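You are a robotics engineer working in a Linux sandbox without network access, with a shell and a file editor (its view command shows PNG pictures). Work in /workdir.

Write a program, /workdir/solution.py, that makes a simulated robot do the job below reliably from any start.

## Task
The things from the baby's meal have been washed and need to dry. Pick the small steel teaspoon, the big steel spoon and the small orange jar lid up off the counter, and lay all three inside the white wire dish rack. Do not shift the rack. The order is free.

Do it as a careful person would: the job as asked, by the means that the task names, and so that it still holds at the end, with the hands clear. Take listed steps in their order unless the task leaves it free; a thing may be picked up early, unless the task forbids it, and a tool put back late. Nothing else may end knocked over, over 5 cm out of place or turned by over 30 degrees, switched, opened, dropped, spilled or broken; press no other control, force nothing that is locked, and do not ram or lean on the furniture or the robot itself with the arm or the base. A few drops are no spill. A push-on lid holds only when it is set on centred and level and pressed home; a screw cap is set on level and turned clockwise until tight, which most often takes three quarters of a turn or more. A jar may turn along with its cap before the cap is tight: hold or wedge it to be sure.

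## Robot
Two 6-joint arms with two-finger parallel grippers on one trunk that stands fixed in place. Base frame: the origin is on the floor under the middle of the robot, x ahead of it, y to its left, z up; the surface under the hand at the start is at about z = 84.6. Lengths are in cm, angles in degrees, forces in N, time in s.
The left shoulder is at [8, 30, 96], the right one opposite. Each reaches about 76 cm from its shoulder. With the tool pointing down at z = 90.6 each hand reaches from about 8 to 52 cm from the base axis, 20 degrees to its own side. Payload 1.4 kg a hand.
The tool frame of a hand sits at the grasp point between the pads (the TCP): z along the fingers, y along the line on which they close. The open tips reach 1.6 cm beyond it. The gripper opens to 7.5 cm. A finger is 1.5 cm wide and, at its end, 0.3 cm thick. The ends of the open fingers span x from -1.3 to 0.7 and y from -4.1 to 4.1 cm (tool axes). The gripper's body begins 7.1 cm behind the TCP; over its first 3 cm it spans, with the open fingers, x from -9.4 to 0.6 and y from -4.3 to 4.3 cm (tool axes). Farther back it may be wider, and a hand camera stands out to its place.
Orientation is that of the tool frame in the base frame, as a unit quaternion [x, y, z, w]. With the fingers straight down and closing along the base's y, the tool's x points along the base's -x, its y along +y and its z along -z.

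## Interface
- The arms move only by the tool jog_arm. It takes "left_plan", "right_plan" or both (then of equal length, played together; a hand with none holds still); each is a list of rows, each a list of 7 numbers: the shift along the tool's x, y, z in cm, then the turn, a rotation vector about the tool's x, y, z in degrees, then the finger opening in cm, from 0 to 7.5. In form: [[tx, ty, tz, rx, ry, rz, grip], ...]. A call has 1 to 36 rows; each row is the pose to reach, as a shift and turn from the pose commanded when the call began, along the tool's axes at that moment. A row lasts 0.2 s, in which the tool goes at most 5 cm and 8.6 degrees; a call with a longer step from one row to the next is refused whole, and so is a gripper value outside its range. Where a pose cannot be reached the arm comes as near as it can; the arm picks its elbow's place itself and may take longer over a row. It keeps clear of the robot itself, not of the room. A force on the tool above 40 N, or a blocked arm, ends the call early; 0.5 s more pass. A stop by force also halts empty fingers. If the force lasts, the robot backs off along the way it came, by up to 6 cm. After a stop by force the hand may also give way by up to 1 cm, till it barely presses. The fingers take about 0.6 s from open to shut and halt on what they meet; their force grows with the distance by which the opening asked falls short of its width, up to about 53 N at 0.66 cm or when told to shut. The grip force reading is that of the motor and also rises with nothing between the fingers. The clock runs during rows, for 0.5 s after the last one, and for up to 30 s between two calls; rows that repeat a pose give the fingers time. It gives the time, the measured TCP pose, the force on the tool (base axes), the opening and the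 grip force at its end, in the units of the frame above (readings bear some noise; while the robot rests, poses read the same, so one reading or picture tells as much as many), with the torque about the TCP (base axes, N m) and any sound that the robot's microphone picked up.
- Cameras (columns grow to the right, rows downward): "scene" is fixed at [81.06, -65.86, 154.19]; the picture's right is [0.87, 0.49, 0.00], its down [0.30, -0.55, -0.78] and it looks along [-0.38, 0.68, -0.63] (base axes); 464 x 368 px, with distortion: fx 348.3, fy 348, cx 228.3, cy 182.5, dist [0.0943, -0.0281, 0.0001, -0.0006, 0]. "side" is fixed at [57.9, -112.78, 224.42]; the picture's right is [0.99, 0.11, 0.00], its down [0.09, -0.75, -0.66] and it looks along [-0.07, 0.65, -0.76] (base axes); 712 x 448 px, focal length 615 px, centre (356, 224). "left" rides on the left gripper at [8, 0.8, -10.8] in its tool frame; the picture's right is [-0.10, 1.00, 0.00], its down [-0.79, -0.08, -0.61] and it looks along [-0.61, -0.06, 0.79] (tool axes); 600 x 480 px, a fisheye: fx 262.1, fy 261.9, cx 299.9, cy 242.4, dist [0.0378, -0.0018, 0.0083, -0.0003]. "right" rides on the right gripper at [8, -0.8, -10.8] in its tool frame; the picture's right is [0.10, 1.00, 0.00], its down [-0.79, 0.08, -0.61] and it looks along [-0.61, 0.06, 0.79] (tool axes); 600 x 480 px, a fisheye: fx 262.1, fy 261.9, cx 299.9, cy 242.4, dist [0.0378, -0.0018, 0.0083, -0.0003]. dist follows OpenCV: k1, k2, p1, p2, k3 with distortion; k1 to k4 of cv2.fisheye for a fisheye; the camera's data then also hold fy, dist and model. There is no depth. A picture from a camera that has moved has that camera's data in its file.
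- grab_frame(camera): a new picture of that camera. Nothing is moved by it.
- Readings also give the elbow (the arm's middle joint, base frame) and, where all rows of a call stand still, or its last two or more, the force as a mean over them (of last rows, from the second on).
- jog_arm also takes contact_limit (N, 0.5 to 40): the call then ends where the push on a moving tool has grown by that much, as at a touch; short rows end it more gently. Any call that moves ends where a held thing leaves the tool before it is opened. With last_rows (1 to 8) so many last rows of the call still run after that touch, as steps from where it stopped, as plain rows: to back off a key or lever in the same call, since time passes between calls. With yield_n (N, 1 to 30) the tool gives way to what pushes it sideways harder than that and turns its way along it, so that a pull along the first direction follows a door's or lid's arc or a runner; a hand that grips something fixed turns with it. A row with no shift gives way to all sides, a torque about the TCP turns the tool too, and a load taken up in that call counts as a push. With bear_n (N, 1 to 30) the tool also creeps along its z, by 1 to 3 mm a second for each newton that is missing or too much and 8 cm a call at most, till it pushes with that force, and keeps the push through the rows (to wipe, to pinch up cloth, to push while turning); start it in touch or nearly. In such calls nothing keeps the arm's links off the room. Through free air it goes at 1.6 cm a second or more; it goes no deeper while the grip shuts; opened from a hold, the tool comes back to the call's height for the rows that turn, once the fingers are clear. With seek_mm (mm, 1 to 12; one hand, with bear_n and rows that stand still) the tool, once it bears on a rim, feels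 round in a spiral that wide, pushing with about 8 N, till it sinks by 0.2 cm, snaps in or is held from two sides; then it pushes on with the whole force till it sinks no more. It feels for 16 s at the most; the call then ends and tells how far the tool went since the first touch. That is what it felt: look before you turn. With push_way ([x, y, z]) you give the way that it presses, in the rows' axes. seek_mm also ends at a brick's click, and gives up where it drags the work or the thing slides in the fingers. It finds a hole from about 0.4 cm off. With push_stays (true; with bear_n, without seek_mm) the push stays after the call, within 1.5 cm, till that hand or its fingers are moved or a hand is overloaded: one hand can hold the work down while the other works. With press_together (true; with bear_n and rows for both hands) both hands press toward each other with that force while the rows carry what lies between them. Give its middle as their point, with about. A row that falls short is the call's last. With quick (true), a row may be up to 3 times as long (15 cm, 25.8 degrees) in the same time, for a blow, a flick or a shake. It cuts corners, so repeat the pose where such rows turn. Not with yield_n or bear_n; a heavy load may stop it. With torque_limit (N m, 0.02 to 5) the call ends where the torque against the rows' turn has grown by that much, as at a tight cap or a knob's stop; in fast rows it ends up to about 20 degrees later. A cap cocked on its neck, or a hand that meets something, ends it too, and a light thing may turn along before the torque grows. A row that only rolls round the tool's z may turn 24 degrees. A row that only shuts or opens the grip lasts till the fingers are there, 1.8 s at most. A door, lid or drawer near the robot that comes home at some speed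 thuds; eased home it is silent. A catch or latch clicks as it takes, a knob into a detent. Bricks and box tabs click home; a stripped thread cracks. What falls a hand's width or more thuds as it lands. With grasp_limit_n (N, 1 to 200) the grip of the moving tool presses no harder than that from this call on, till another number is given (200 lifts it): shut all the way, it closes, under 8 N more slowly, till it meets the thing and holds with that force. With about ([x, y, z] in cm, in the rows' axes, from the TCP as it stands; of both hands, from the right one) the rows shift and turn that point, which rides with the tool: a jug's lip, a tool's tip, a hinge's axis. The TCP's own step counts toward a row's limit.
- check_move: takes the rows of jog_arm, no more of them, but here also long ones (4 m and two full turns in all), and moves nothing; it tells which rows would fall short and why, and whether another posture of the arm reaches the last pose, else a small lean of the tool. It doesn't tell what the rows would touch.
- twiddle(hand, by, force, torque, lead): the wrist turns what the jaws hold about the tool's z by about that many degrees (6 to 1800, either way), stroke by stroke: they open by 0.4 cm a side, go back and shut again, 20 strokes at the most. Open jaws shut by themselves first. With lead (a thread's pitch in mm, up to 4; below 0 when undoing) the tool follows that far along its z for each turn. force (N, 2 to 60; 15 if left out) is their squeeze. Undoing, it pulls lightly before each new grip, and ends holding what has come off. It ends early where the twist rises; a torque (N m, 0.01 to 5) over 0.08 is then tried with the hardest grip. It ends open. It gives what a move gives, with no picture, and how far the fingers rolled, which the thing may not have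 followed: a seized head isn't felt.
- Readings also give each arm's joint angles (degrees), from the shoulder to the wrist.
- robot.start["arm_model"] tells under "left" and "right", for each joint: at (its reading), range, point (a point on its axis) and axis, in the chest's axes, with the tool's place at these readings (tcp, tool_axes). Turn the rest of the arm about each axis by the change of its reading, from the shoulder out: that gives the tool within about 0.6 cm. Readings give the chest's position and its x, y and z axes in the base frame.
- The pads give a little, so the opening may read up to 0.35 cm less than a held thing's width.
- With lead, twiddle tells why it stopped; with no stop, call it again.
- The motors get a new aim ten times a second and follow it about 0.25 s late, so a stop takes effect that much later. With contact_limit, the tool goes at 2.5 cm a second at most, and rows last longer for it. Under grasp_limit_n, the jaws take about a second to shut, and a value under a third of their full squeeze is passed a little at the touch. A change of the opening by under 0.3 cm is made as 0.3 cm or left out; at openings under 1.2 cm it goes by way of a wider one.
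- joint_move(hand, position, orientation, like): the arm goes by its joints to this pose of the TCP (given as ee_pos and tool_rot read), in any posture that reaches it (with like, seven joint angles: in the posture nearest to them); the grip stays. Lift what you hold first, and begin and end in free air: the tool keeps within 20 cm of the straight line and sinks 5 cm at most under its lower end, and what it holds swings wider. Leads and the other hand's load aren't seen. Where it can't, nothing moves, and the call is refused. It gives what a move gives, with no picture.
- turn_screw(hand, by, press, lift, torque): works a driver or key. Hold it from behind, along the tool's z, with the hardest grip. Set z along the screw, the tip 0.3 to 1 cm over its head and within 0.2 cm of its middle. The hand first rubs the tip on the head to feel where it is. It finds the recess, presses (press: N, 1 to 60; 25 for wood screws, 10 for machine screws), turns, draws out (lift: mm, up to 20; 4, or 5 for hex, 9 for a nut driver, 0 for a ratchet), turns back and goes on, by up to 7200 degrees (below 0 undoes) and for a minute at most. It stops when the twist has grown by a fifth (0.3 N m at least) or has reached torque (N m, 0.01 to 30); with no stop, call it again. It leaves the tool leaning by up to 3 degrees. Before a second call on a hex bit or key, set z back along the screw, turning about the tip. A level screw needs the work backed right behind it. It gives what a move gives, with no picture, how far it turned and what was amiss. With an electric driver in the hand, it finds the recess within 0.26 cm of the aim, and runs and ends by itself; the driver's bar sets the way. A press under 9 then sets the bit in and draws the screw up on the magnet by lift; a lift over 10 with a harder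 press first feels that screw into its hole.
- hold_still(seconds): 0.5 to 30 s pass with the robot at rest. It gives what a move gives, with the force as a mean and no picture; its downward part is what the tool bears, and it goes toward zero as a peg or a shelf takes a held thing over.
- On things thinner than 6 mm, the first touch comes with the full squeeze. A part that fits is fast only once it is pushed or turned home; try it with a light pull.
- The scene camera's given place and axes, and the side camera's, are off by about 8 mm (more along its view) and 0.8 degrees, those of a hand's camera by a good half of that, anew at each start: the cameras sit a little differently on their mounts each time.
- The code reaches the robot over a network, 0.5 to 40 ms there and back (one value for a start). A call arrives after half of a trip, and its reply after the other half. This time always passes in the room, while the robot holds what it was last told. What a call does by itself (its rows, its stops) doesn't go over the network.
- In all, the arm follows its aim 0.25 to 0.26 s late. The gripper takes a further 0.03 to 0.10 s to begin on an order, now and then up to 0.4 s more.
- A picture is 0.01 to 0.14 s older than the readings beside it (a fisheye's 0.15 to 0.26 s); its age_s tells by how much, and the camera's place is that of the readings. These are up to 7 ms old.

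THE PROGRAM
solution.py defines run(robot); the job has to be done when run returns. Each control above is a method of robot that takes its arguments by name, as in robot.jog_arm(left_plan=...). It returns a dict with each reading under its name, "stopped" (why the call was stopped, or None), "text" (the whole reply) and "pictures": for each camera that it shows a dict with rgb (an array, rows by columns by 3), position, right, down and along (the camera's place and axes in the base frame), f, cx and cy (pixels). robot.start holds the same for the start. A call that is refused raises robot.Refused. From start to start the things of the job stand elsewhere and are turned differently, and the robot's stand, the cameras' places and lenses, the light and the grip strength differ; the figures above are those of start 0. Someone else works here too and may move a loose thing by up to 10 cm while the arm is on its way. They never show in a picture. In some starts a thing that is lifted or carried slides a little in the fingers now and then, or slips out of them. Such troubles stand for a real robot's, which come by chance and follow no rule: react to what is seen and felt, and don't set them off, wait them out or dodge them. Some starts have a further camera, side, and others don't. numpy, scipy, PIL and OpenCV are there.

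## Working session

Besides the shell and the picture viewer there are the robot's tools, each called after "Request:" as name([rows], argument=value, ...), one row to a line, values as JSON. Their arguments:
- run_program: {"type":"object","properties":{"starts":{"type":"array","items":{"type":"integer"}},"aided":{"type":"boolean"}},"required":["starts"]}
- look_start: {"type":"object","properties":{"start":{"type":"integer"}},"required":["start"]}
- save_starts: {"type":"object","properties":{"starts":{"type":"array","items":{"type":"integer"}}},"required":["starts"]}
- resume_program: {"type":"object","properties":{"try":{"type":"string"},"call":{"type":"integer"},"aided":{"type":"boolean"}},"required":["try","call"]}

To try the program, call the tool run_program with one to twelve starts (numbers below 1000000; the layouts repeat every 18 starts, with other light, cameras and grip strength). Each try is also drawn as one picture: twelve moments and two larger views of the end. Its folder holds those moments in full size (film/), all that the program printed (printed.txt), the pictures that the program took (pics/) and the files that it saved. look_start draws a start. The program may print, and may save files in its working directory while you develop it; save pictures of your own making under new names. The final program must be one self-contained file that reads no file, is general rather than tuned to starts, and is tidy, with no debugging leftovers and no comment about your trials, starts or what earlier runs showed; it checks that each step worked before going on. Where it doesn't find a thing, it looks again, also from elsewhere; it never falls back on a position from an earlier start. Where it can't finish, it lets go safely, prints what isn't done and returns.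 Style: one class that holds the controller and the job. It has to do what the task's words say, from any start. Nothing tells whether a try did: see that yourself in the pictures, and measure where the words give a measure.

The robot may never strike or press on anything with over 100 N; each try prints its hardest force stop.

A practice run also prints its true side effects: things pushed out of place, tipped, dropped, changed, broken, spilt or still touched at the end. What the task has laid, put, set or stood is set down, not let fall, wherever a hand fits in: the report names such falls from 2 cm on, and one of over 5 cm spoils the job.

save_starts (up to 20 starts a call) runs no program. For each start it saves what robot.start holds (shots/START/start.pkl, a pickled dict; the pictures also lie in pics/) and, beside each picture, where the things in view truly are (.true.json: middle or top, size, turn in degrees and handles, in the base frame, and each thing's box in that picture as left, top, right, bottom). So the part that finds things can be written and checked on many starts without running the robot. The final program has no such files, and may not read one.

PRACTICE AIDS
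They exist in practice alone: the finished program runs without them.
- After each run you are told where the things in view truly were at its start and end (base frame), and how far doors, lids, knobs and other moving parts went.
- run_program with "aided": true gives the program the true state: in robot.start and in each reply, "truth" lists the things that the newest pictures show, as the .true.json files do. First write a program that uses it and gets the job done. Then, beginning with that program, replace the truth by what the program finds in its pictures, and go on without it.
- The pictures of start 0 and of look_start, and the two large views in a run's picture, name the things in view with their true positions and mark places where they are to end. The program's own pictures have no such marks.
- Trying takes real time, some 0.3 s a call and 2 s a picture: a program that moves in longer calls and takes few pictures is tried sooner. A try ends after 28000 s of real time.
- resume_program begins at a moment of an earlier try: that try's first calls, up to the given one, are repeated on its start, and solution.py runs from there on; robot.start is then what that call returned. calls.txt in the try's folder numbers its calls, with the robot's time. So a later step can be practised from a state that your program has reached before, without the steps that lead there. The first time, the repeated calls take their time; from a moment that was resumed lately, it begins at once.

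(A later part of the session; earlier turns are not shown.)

View /workdir/dev/m0.png

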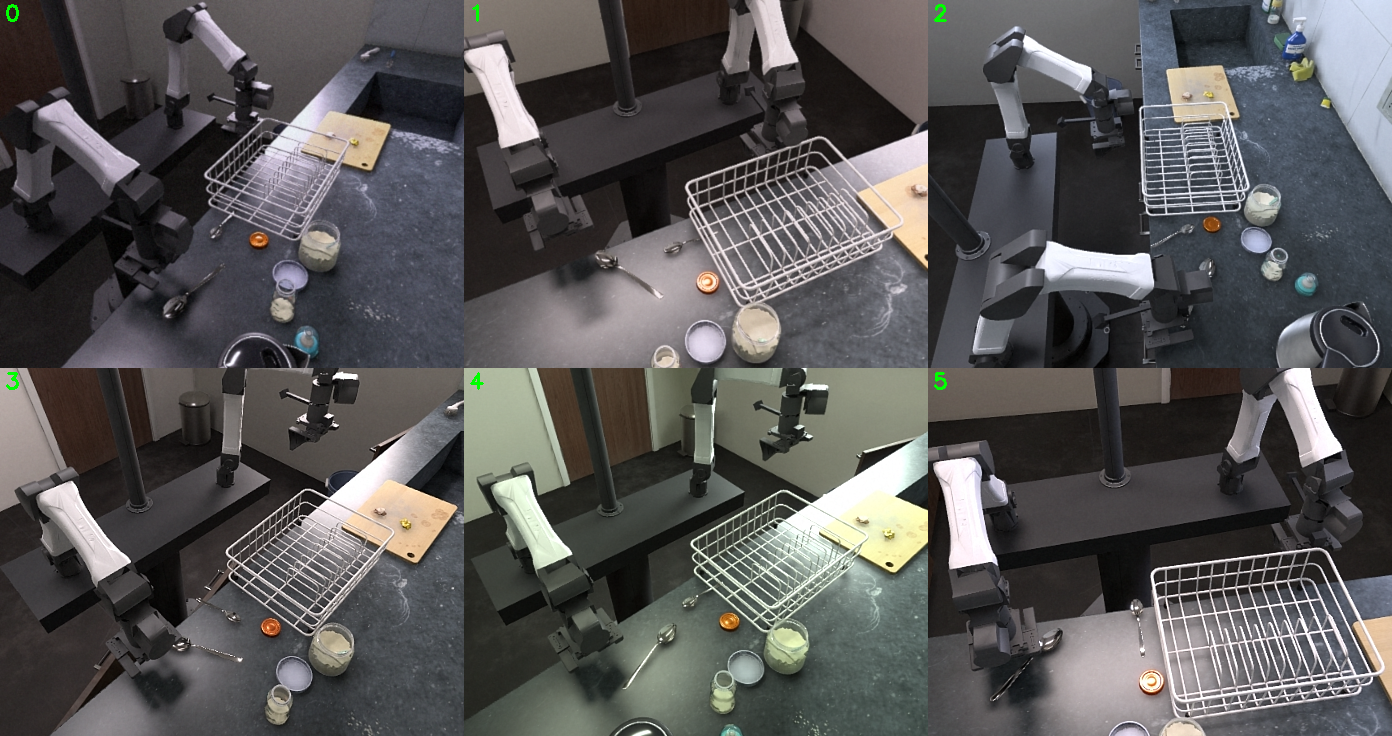

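View /workdir/dev/m1.png

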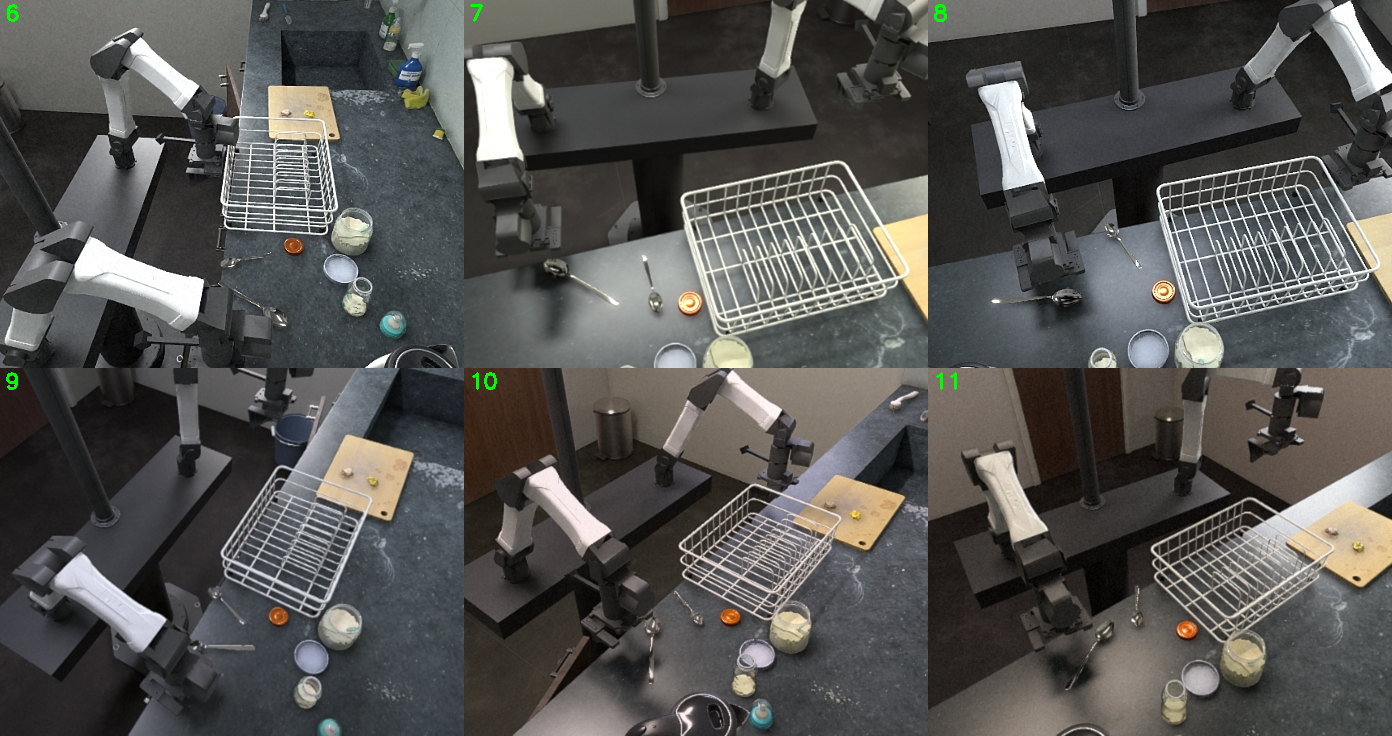

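View /workdir/dev/m2.png

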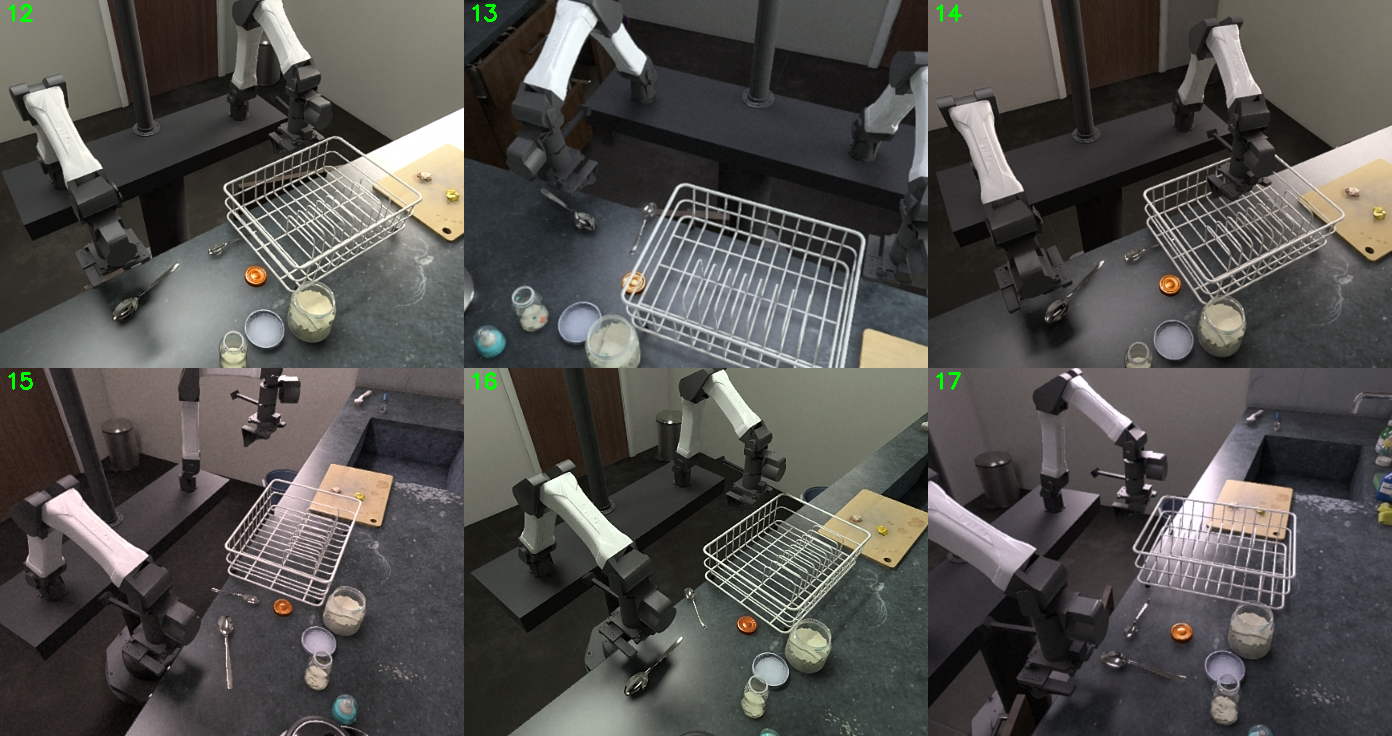

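```bash
cd /workdir; cat > dev/z.py <<'E'
import cv2,numpy as np
def crop(f,x0,y0,x1,y1,s):
    im=cv2.imread(f)[y0:y1,x0:x1]
    im=(255*(im/255.)**0.7).astype(np.uint8)
    return cv2.resize(im,None,fx=s,fy=s,interpolation=cv2.INTER_CUBIC)
a=crop('shots/5/pics/000_scene.png',190,160,464,368,4)
cv2.imwrite('dev/a.png',a)
a=crop('shots/6/pics/000_scene.png',140,100,380,300,4)
cv2.imwrite('dev/b.png',a)
E
python3 dev/z.py
```

```text
(no output)
```

View /workdir/dev/a.png

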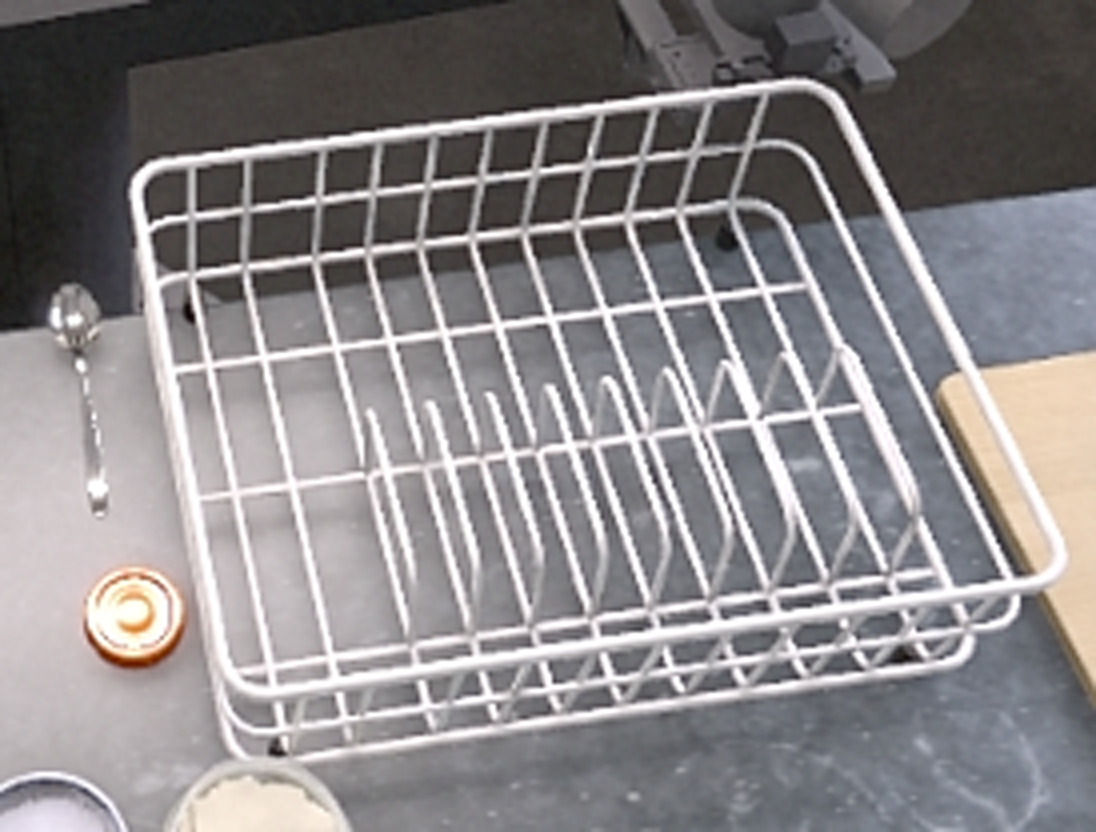

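View /workdir/dev/b.png

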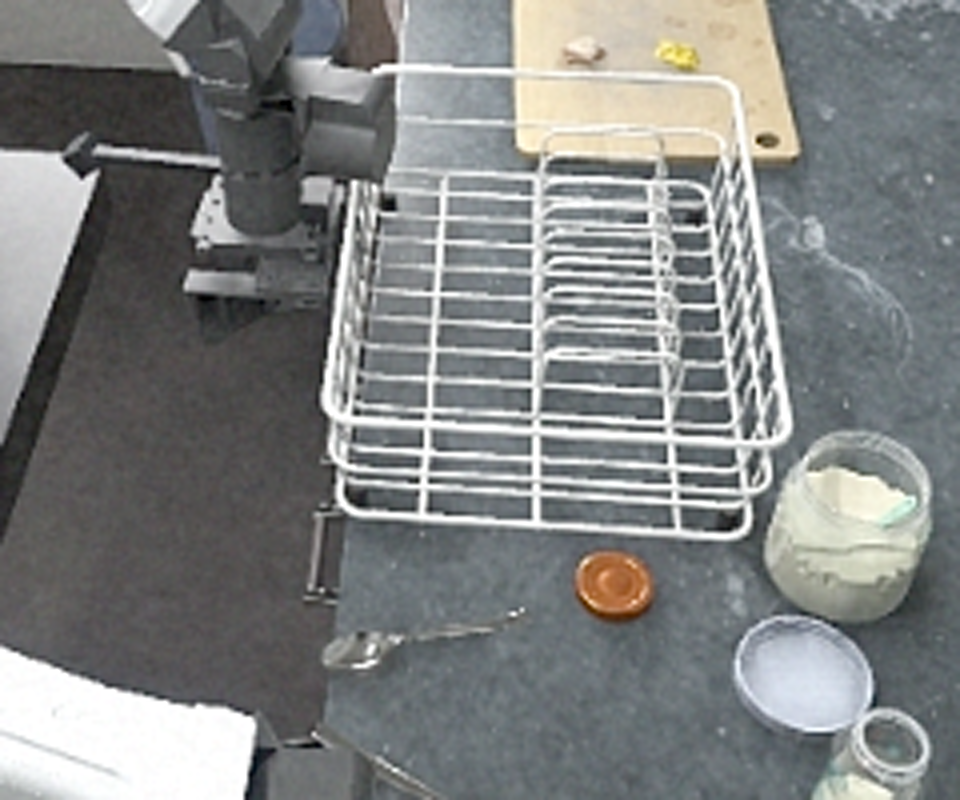

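```bash
cd /workdir; cat > dev/base.py <<'E'
import numpy as np, cv2
from scipy.spatial.transform import Rotation as Rot

def unit(v):
    v=np.asarray(v,float); return v/np.linalg.norm(v,axis=-1,keepdims=True)
def pose(R=None,p=None):
    T=np.eye(4)
    if R is not None: T[:3,:3]=R
    if p is not None: T[:3,3]=p
    return T
def rv(v): return Rot.from_rotvec(np.radians(v)).as_matrix()
def app(T,P): return np.asarray(P)@T[:3,:3].T+T[:3,3]
inv=np.linalg.inv
class Cam:
    def __init__(s,p):
        s.T=pose(Rot.from_matrix(np.c_[p['right'],p['down'],p['along']]).as_matrix(),p['position'])
        s.f=np.array([p['f'],p.get('fy',p['f'])]); s.c=np.array([p['cx'],p['cy']])
        s.fish=p.get('model')=='fisheye'; s.k=np.array(p.get('dist',np.zeros(5)),float); s.rgb=p.get('rgb')
    def pc(s,C):
        x,y,z=C[...,0],C[...,1],C[...,2];k=s.k
        if s.fish:
            r=np.hypot(x,y)+1e-9;t=np.arctan2(r,z);t2=t*t
            g=t*(1+t2*(k[0]+t2*(k[1]+t2*(k[2]+t2*k[3]))))/r
            u,v=x*g,y*g
        else:
            z=np.maximum(z,1e-3);x=x/z;y=y/z;r=np.minimum(x*x+y*y,1.5);g=1+r*(k[0]+r*(k[1]+r*k[4]))
            u=x*g+2*k[2]*x*y+k[3]*(r+2*x*x);v=y*g+k[2]*(r+2*y*y)+2*k[3]*x*y
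        return np.stack([u,v],-1)*s.f+s.c
    def proj(s,P,T=None):
        return s.pc(app(inv(s.T if T is None else T),P))
    def rayc(s,uv):
        K=np.array([[s.f[0],0,s.c[0]],[0,s.f[1],s.c[1]],[0,0,1]]);uv=np.asarray(uv,float).reshape(-1,1,2)
        n=(cv2.fisheye.undistortPoints(uv,K,s.k) if s.fish else cv2.undistortPoints(uv,K,s.k))[:,0]
        return unit(np.c_[n,np.ones(len(n))])
    def ray(s,uv): return s.rayc(uv)@s.T[:3,:3].T
    def onz(s,uv,z):
        d=s.ray(uv);o=s.T[:3,3];return o+d*((z-o[2])/d[:,2])[:,None]
class Arm:
    def __init__(s,start,hand):
        m=start['arm_model'][hand];s.J=[0,1,3,4,5,6]
        C=pose(np.array(start['chest axes']).T,start['chest position'])
        s.at=np.array(m['at'])[s.J];s.rng=np.array(m['range'])[s.J]
        s.pt=app(C,np.array(m['point'])[s.J]);s.ax=unit(np.array(m['axis'])[s.J]@C[:3,:3].T)
        s.T0=C@pose(Rot.from_matrix(np.array(m['tool_axes']).T).as_matrix(),m['tcp'])
    def chain(s,q):
        Rs=Rot.from_rotvec(s.ax*np.radians(q-s.at)[:,None]).as_matrix();T=np.eye(4);out=[]
        for R,p in zip(Rs,s.pt):
            T=T@pose(R,p-R@p);out.append(T)
        return np.array(out)
    def fk(s,q): return s.chain(q)[-1]@s.T0
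    def ik(s,G,q0,margin=2,n=40):
        q=np.array(q0,float)
        for i in range(n):
            Ts=s.chain(q);T=Ts[-1]@s.T0
            e=np.r_[G[:3,3]-T[:3,3],20*Rot.from_matrix(G[:3,:3]@T[:3,:3].T).as_rotvec()]
            if np.linalg.norm(e)<0.02:break
            A=np.einsum('nij,nj->ni',Ts[:,:3,:3],s.ax);P=np.einsum('nij,nj->ni',Ts[:,:3,:3],s.pt)+Ts[:,:3,3]
            J=np.r_[np.cross(A,T[:3,3]-P).T,20*A.T]
            d=np.degrees(np.linalg.solve(J.T@J+0.3*np.eye(6),J.T@e));d*=min(1,25/np.abs(d).max())
            q=np.clip(q+d,s.rng[:,0]+margin,s.rng[:,1]-margin)
        return q,np.linalg.norm(e)
DOWN=np.diag([-1.,1,-1])
def tool(p,yaw=0,tilt=0,az=None):
    az=yaw if az is None else az
    a=np.radians(az)
    return pose(rv(tilt*np.array([np.sin(a),-np.cos(a),0]))@rv([0,0,yaw])@DOWN,p)
E
cat > dev/t1.py <<'E'
import sys;sys.path.insert(0,'dev')
from base import *
import pickle
np.set_printoptions(precision=1,suppress=True)
s=pickle.load(open('shots/0/start.pkl','rb'));A=Arm(s,'right')
print(A.fk(A.at),Rot.from_quat(s['right_tool_rot']).as_matrix().round(4).tolist(),A.T0.round(4).tolist())
for z in (86,89,100,110):
  for roll in (0,45,90,-90):
    o=[]
    for tilt in (0,10,20,30,40,50,60,70):
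        q=A.at.copy();best=0
        for r in np.arange(35,80,.5):
            q2,e=A.ik(tool([6+r,-30,z],roll,tilt,0),q,8)
            if e<0.05:best=r;q=q2
        o.append(float(best))
    print(z,roll,o)
E
python3 dev/t1.py
```

```text
[[ -1.   -0.    0.   39.7]
 [ -0.    1.    0.  -29.8]
 [ -0.    0.   -1.   88.4]
 [  0.    0.    0.    1. ]] [[-0.9999, -0.01, 0.002], [-0.01, 0.9999, 0.008], [-0.002, 0.008, -1.0]] [[-0.9999, -0.0109, 0.0008, 39.69], [-0.0109, 0.9999, 0.0062, -29.76], [-0.0009, 0.0062, -1.0, 88.4], [0.0, 0.0, 0.0, 1.0]]
86 0 [46.0, 51.0, 55.5, 60.0, 64.5, 68.0, 71.5, 74.5]
86 45 [47.0, 52.5, 57.0, 61.0, 65.5, 69.0, 72.5, 75.0]
86 90 [50.0, 55.5, 60.0, 64.0, 68.0, 71.5, 74.0, 76.0]
86 -90 [50.0, 55.5, 60.0, 64.0, 68.0, 71.5, 74.0, 76.0]
89 0 [44.0, 50.0, 54.5, 59.0, 63.5, 67.5, 71.5, 74.0]
89 45 [45.0, 51.0, 56.0, 60.5, 64.5, 68.5, 72.0, 74.5]
89 90 [48.0, 54.5, 59.0, 63.5, 67.5, 71.0, 74.0, 76.0]
89 -90 [48.0, 54.5, 59.0, 63.5, 67.5, 71.0, 74.0, 76.0]
100 0 [0.0, 40.0, 48.5, 54.0, 59.0, 63.5, 68.0, 72.0]
100 45 [0.0, 41.5, 50.0, 55.5, 60.5, 65.0, 69.0, 72.5]
100 90 [0.0, 45.5, 53.5, 59.0, 63.5, 68.0, 71.5, 74.5]
100 -90 [0.0, 45.5, 53.5, 59.0, 63.5, 68.0, 71.5, 74.5]
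110 0 [0.0, 0.0, 0.0, 44.0, 51.5, 57.0, 62.5, 67.5]
110 45 [0.0, 0.0, 0.0, 46.0, 53.5, 59.0, 64.0, 68.5]
110 90 [0.0, 0.0, 0.0, 50.5, 57.0, 62.5, 67.0, 71.0]
110 -90 [0.0, 0.0, 0.0, 50.5, 57.0, 62.5, 67.0, 71.0]
```

```bash
cd /workdir; cat > dev/ex1.py <<'E'
import pickle
np.set_printoptions(precision=2,suppress=True,linewidth=200)
class X:
    def __init__(s,robot):
        s.r=robot;s.last=robot.start;s.log=[]
        s.cmd={h:s.T(h) for h in('left','right')}
    def T(s,h): return pose(Rot.from_quat(s.last[h+'_tool_rot']).as_matrix(),s.last[h+'_ee_pos'])
    def go(s,G,h='right',g=7.5,step=2.5,**kw):
        D=inv(s.cmd[h])@G;w=Rot.from_matrix(D[:3,:3]).as_rotvec(degrees=True);t=D[:3,3]
        n=int(max(np.linalg.norm(t)/step,np.linalg.norm(w)/6,1))+1
        rows=[[*map(float,t*i/n),*map(float,w*i/n),g] for i in range(1,n+1)]
        r=s.r.jog_arm(**{h+'_plan':rows},**kw);s.last=r;s.cmd[h]=G
        T=s.T(h)
        print(h,'cmd',G[:3,3],'err',T[:3,3]-G[:3,3],Rot.from_matrix(T[:3,:3]@G[:3,:3].T).as_rotvec(degrees=True),'F',r[h+'_force'],r[h+'_gripper_width'],r[h+'_grasp_force'],r['stopped'],r[h+'_joint angles'],list(r.get('pictures',{})))
        return r
    def pic(s,c):
        r=s.r.grab_frame(camera=c);s.log.append((c,r,{k:v for k,v in s.last.items() if k!='pictures'}));return r
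def run(robot):
    x=X(robot)
    r=x.go(tool([38,-30,100],0,15));print(r['text'],r.keys())
    r=x.pic('right');print(r['text'],r.keys())
    x.go(tool([44,-20,102],15,15));x.pic('right');x.pic('scene')
    x.go(tool([46,-10,102],25,22));x.pic('right')
    x.go(tool([46,-10,102],70,22,25));x.pic('right')
    x.go(tool([46,8,108],45,50));x.pic('right');x.pic('scene')
    x.go(tool([46,8,108],90,50,45));x.pic('right');x.pic('scene')
    x.go(tool([46,-15,108],20,40))
    x.go(tool([58,-42,128],-12,90),g=7.5);x.pic('scene');x.pic('right')
    x.go(tool([58,-42,128],-12+60,90,-12),g=3);x.pic('scene');x.pic('right')
    x.go(tool([58,-42,128],-12-60,90,-12),g=0);x.pic('scene');x.pic('right')
    x.go(tool([44,-20,102],15,15))
    x.go(tool([30,30,104],0,10),'left');x.pic('left')
    x.go(tool([44,22,106],-10,25),'left');x.pic('left')
    x.go(tool([50,16,104],-60,30,-15),'left');x.pic('left')
    pickle.dump(x.log,open('log.pkl','wb'))
E
cat dev/base.py dev/ex1.py > solution.py
```

```text
(no output)
```

Request:
run_program(starts=[0], aided=true)

```text
start 0: the program ran to its end; ended at 35 s after 32 calls; force stops 0; side effects: none; picture: runs/002_start0/film.png
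truly, at the start (base frame, cm): teaspoon middle [48.1, -6.1, 85.3], turned -92.0 degrees; dish rack middle [55.2, 14.1, 90.9], turned -92.0 degrees; spoon middle [52.7, -27.4, 85.5], turned -103.0 degrees; lid middle [59.1, -7.6, 85.2], turned -92.0 degrees; baby bottle middle [71.5, -22.8, 89.2], turned -117.0 degrees; jar lid middle [70.0, -13.9, 85.3], turned -92.0 degrees; electric kettle middle [72.5, -46.0, 94.3], turned -133.0 degrees; onion end middle [60.7, 51.4, 86.4], turned -22.0 degrees; kettle switch middle [67.1, -51.8, 103.4], turned to 0.0 degrees (shut 0.0, open 12.0); baby bottle hood middle [78.4, -27.5, 88.0], turned -72.0 degrees; teal teat ring middle [78.4, -27.5, 87.3], turned -72.0 degrees; kettle lid middle [74.4, -44.0, 103.1], turned to -0.0 degrees (shut 0.0, open 80.0); milk powder jar middle [73.7, -4.9, 89.3], turned -92.0 degrees; measuring scoop middle [75.8, -5.3, 88.7], turned 177.0 degrees; chopping board middle [66.4, 53.9, 85.2], turned -91.0 degrees; lemon peel middle [69.0, 51.1, 86.4], turned -67.0 degrees
truly, at the end (base frame, cm): teaspoon middle [48.1, -6.1, 85.3], turned -92.0 degrees; dish rack middle [55.2, 14.1, 90.9], turned -92.0 degrees; spoon middle [52.7, -27.4, 85.5], turned -103.0 degrees; lid middle [59.1, -7.6, 85.2], turned -92.0 degrees; baby bottle middle [71.5, -22.8, 89.2], turned -117.0 degrees; jar lid middle [70.0, -13.9, 85.3], turned -92.0 degrees; milk powder jar middle [73.7, -4.9, 89.3], turned -92.0 degrees; measuring scoop middle [75.8, -5.3, 88.7], turned 177.0 degrees; baby bottle hood middle [78.4, -27.5, 88.0], turned -72.0 degrees; teal teat ring middle [78.4, -27.5, 87.3], turned -72.0 degrees; kettle lid middle [74.4, -44.0, 103.1], turned to -0.0 degrees (shut 0.0, open 80.0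); kettle switch middle [67.1, -51.8, 103.4], turned to 0.0 degrees (shut 0.0, open 12.0); electric kettle middle [72.5, -46.0, 94.3], turned -133.0 degrees; onion end middle [60.7, 51.4, 86.4], turned -22.0 degrees; lemon peel middle [69.0, 51.1, 86.4], turned -67.0 degrees
truly, parts that move: kettle switch turns from 0 (shut) to 12 (open) degrees: 0 at the start, 0 to 0 on the way, 0 at the end; kettle lid turns from 0 (shut) to 80 (open) degrees: -0 at the start, -0 to -0 on the way, -0 at the end
n: [-0.02, 0.0, 95.98]
chest axes: [[1.0, 0.0, 0.0], [0.0, 1.0, 0.0], [0.0, 0.0, 1.0]] dict_keys(['stopped', 'text', 'time_s', 'left_ee_pos', 'left_tool_rot', 'left_force', 'left_torque', 'left_gripper_width', 'left_grasp_force', 'left_joint angles', 'left_elbow', 'right_ee_pos', 'right_tool_rot', 'right_force', 'right_torque', 'right_gripper_width', 'right_grasp_force', 'right_joint angles', 'right_elbow', "right joints allow a turn about the tool's z of", 'chest position', 'chest axes', 'truth', 'pictures'])
taken dict_keys(['stopped', 'text', 'taken', 'truth', 'pictures'])
right cmd [ 44. -20. 102.] err [-0.09 -0.11  0.12] [-0.16 -0.32 -0.31] F [-7.6, -2.5, -5.6] 7.5 0.0 None [14.7, 23.8, 0.0, 65.5, 75.4, 90.1, -0.1] []
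right cmd [ 46. -10. 102.] err [-0.14 -0.18  0.18] [-0.1   0.12  0.18] F [2.4, 0.0, 0.7] 7.5 0.0 None [26.5, 30.9, 0.0, 55.7, 71.6, 90.5, 1.2] []
right cmd [ 46. -10. 102.] err [ 0.1  -0.01 -0.57] [-0.34  1.02 -0.27] F [8.4, 4.6, 3.5] 7.5 0.1 None [30.8, 29.1, 0.0, 61.0, 69.1, 92.0, -39.2] []
right cmd [ 46.   8. 108.] err [-0.11 -0.19  0.25] [ 0.03 -0.12  0.4 ] F [-4.0, -4.0, -3.3] 7.5 0.0 None [43.0, 30.9, 0.0, 53.5, 45.5, 88.2, -1.5] []
right cmd [ 46.   8. 108.] err [ 0.14  0.03 -0.82] [-0.57  1.1  -0.27] F [5.5, 5.2, 2.9] 7.5 0.0 None [47.0, 29.0, 0.0, 60.3, 41.8, 91.4, -43.2] []
right cmd [ 46. -15. 108.] err [ 0.24  0.08 -0.66] [-0.65  0.33  0.15] F [5.6, 3.1, 2.8] 7.5 0.1 None [20.8, 10.4, 0.0, 78.0, 52.1, 90.8, 0.2] []
right cmd [ 58. -42. 128.] err [-0.16  0.29 -0.21] [-0.18  0.59  0.07] F [-1.7, 1.8, -1.5] 7.5 0.0 None [-13.1, 9.0, 0.0, 70.6, 10.9, 88.7, -0.4] []
right cmd [ 58. -42. 128.] err [ 0.43 -0.02 -0.58] [0.52 0.95 0.27] F [3.7, -0.2, 2.2] 3.02 0.1 None [-7.6, 8.7, 0.0, 76.6, 5.8, 94.2, -59.6] []
right cmd [ 58. -42. 128.] err [ 0.37 -0.04 -0.5 ] [-0.28  0.93  0.05] F [3.1, 0.0, 3.0] 0.0 38.7 None [-19.2, 8.9, 0.0, 76.3, 5.6, 82.9, 59.4] []
right cmd [ 44. -20. 102.] err [0.04 0.04 0.24] [ 0.45 -0.6  -0.22] F [-1.1, -0.6, 0.6] 7.5 0.1 None [14.7, 23.8, 0.0, 65.2, 75.3, 89.7, -0.1] []
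left cmd [ 30.  30. 104.] err [ 0.04 -0.02 -0.37] [ 0.02  0.82 -0.23] F [0.0, -0.5, -3.4] 7.5 0.0 None [0.1, -4.4, 0.0, 95.0, 80.2, 90.0, -0.2] []
left cmd [ 44.  22. 106.] err [-0.26  0.22  0.03] [-0.19  0.46  0.43] F [1.2, -0.9, 0.9] 7.5 0.1 None [11.7, 14.6, 0.0, 70.2, 70.5, 90.6, 1.9] []
left cmd [ 50.  16. 104.] err [-0.29  0.29  0.06] [-0.03  0.39  0.42] F [-8.1, 3.2, -5.9] 7.5 0.2 None [22.1, 23.5, 0.0, 65.8, 61.3, 93.7, -38.3] []
```

```bash
cd /workdir; ls runs/002_start0 runs/002_start0/*/ | head -80; head -c 1200 runs/002_start0/printed.txt; cat > dev/mont.py <<'E'
import sys,cv2,numpy as np
# mont.py out cols scale files...
out,cols,sc=sys.argv[1],int(sys.argv[2]),float(sys.argv[3]);fs=sys.argv[4:]
ims=[]
for f in fs:
    im=cv2.imread(f);im=(255*(im/255.)**0.7).astype(np.uint8)
    im=cv2.resize(im,(int(600*sc),int(480*sc)),interpolation=cv2.INTER_AREA if sc<1 else cv2.INTER_CUBIC)
    cv2.putText(im,f.split('/')[-1][:-4],(4,14),0,0.5,(0,255,0),1);ims.append(im)
while len(ims)%cols: ims.append(ims[0]*0)
cv2.imwrite(out,np.vstack([np.hstack(ims[i:i+cols]) for i in range(0,len(ims),cols)]))
E
python3 dev/mont.py dev/a.png 3 0.9 $(ls runs/002_start0/pics/*right.png | head -7 | tail -6)
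```

```text
runs/002_start0:
calls.txt
film
film.png
log.pkl
pics
printed.txt
solution.py

runs/002_start0/film/:
00_0s.png
01_3s.png
02_9s.png
03_9s.png
04_11s.png
05_17s.png
06_17s.png
07_17s.png
08_20s.png
09_25s.png
10_31s.png
11_35s.png

runs/002_start0/pics/:
000_left.json
000_left.png
000_right.json
000_right.png
000_scene.json
000_scene.png
000_side.json
000_side.png
002_right.json
002_right.png
004_right.json
004_right.png
005_scene.json
005_scene.png
007_right.json
007_right.png
009_right.json
009_right.png
012_right.json
012_right.png
013_scene.json
013_scene.png
015_right.json
015_right.png
016_scene.json
016_scene.png
020_scene.json
020_scene.png
021_right.json
021_right.png
023_scene.json
023_scene.png
024_right.json
024_right.png
026_scene.json
026_scene.png
027_right.json
027_right.png
031_left.json
031_left.png
033_left.json
033_left.png
035_left.json
035_left.png
right cmd [ 38. -30. 100.] err [-0.05  0.09 -0.46] [-0.03  0.86  0.23] F [5.3, 0.9, 1.1] 7.5 0.1 None [0.2, 6.9, 0.0, 92.9, 66.0, 90.0, 0.0] []
time_s: 1.6
left_ee_pos: [30.62, 30.05, 88.48]
left_tool_rot: [0.003, 1.0, 0.003, 0.002]
left_force: [-0.1, 0.1, 0.4]
left_torque: [0.01, 0.01, 0.02]
left_gripper_width: 7.5
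left_grasp_force: 0.1
left_joint angles: [0.1, 7.9, 0.0, 118.3, 53.6, 90.3, -0.3]
left_elbow: [11.6, 30.01, 122.21]
right_ee_pos: [37.95, -29.91, 99.54]
right_tool_rot: [-0.002, 0.992, 0.0, 0.123]
right_force: [5.3, 0.9, 1.1]
right_torque: [-0.06, 0.06, -0.07]
right_gripper_width: 7.5
right_grasp_force: 0.1
right_joint angles: [0.2, 6.9, 0.0, 92.9, 66.0, 90.0, 0.0]
right_elbow: [11.19, -30.0, 122.2]
right joints allow a turn about the tool's z of: [120.0, -120.0]
chest position: [-0.02, 0.0, 95.98]
chest axes: [[1.0, 0.0, 0.0], [0.0, 1.0, 0.0], [0.0, 0.0, 1.0]] dict_keys(['stopped', 'text', 'time_s', 'left_ee_pos', 'left_tool_rot', 'left_force', 'left_torque', 'left_gripper_width', 'left_grasp_force', 'left_joint angles', 'left_elbow', 'right_ee_pos', 'right_tool_rot', 'right_force', 'right_torque', 'right_gripper_width', 'right_grasp_force', 'right_joint angles', 'righ
```

View /workdir/dev/a.png

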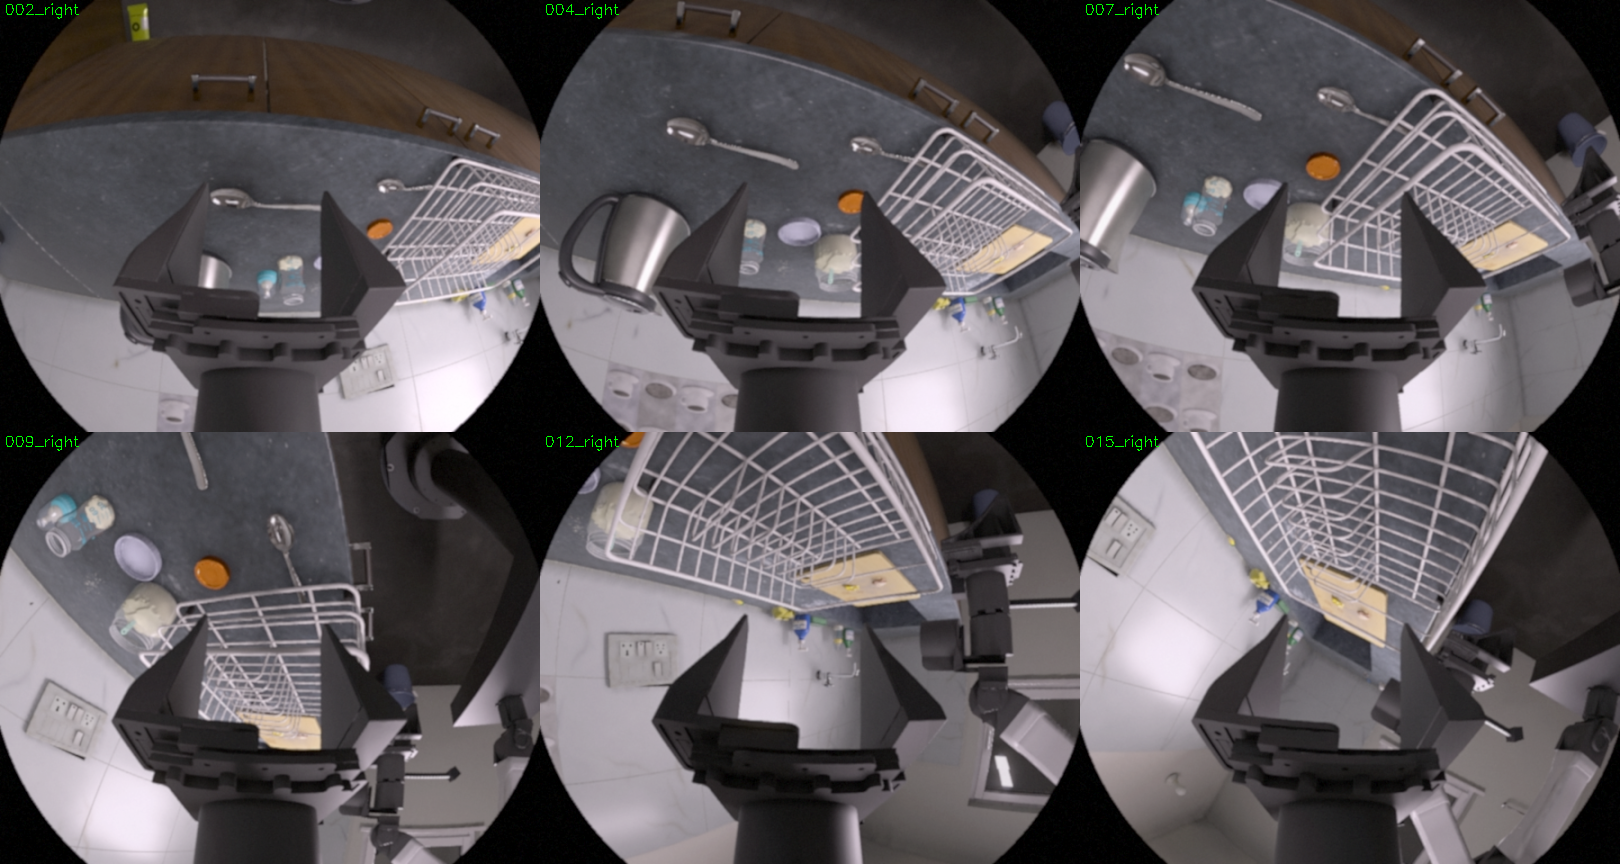

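View /workdir/runs/002_start0/film.png

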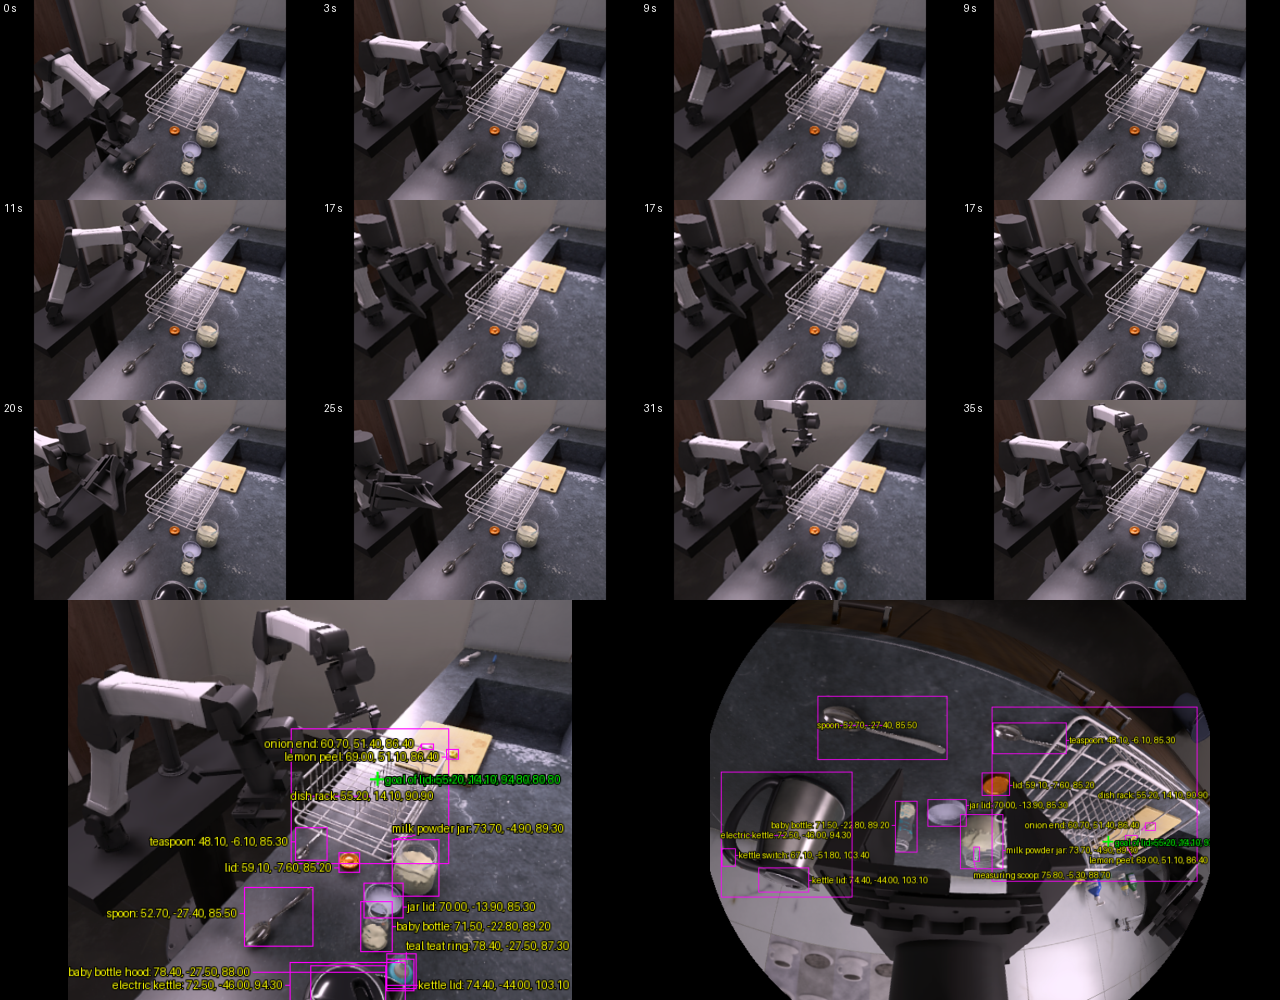

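```bash
cd /workdir; P=runs/002_start0/pics; python3 - <<'E'
import cv2,numpy as np
P='runs/002_start0/pics/'
o=[]
for n in ('020','023','026'):
    im=cv2.imread(P+n+'_scene.png')[20:290,0:240];im=(255*(np.clip(im/150.,0,1))**0.55).astype(np.uint8)
    o.append(cv2.resize(im,None,fx=2.2,fy=2.2,interpolation=cv2.INTER_CUBIC))
cv2.imwrite('dev/a.png',np.hstack(o))
E
python3 dev/mont.py dev/b.png 3 0.9 $P/021_right.png $P/024_right.png $P/027_right.png $P/03*_left.png
```

```text
(no output)
```

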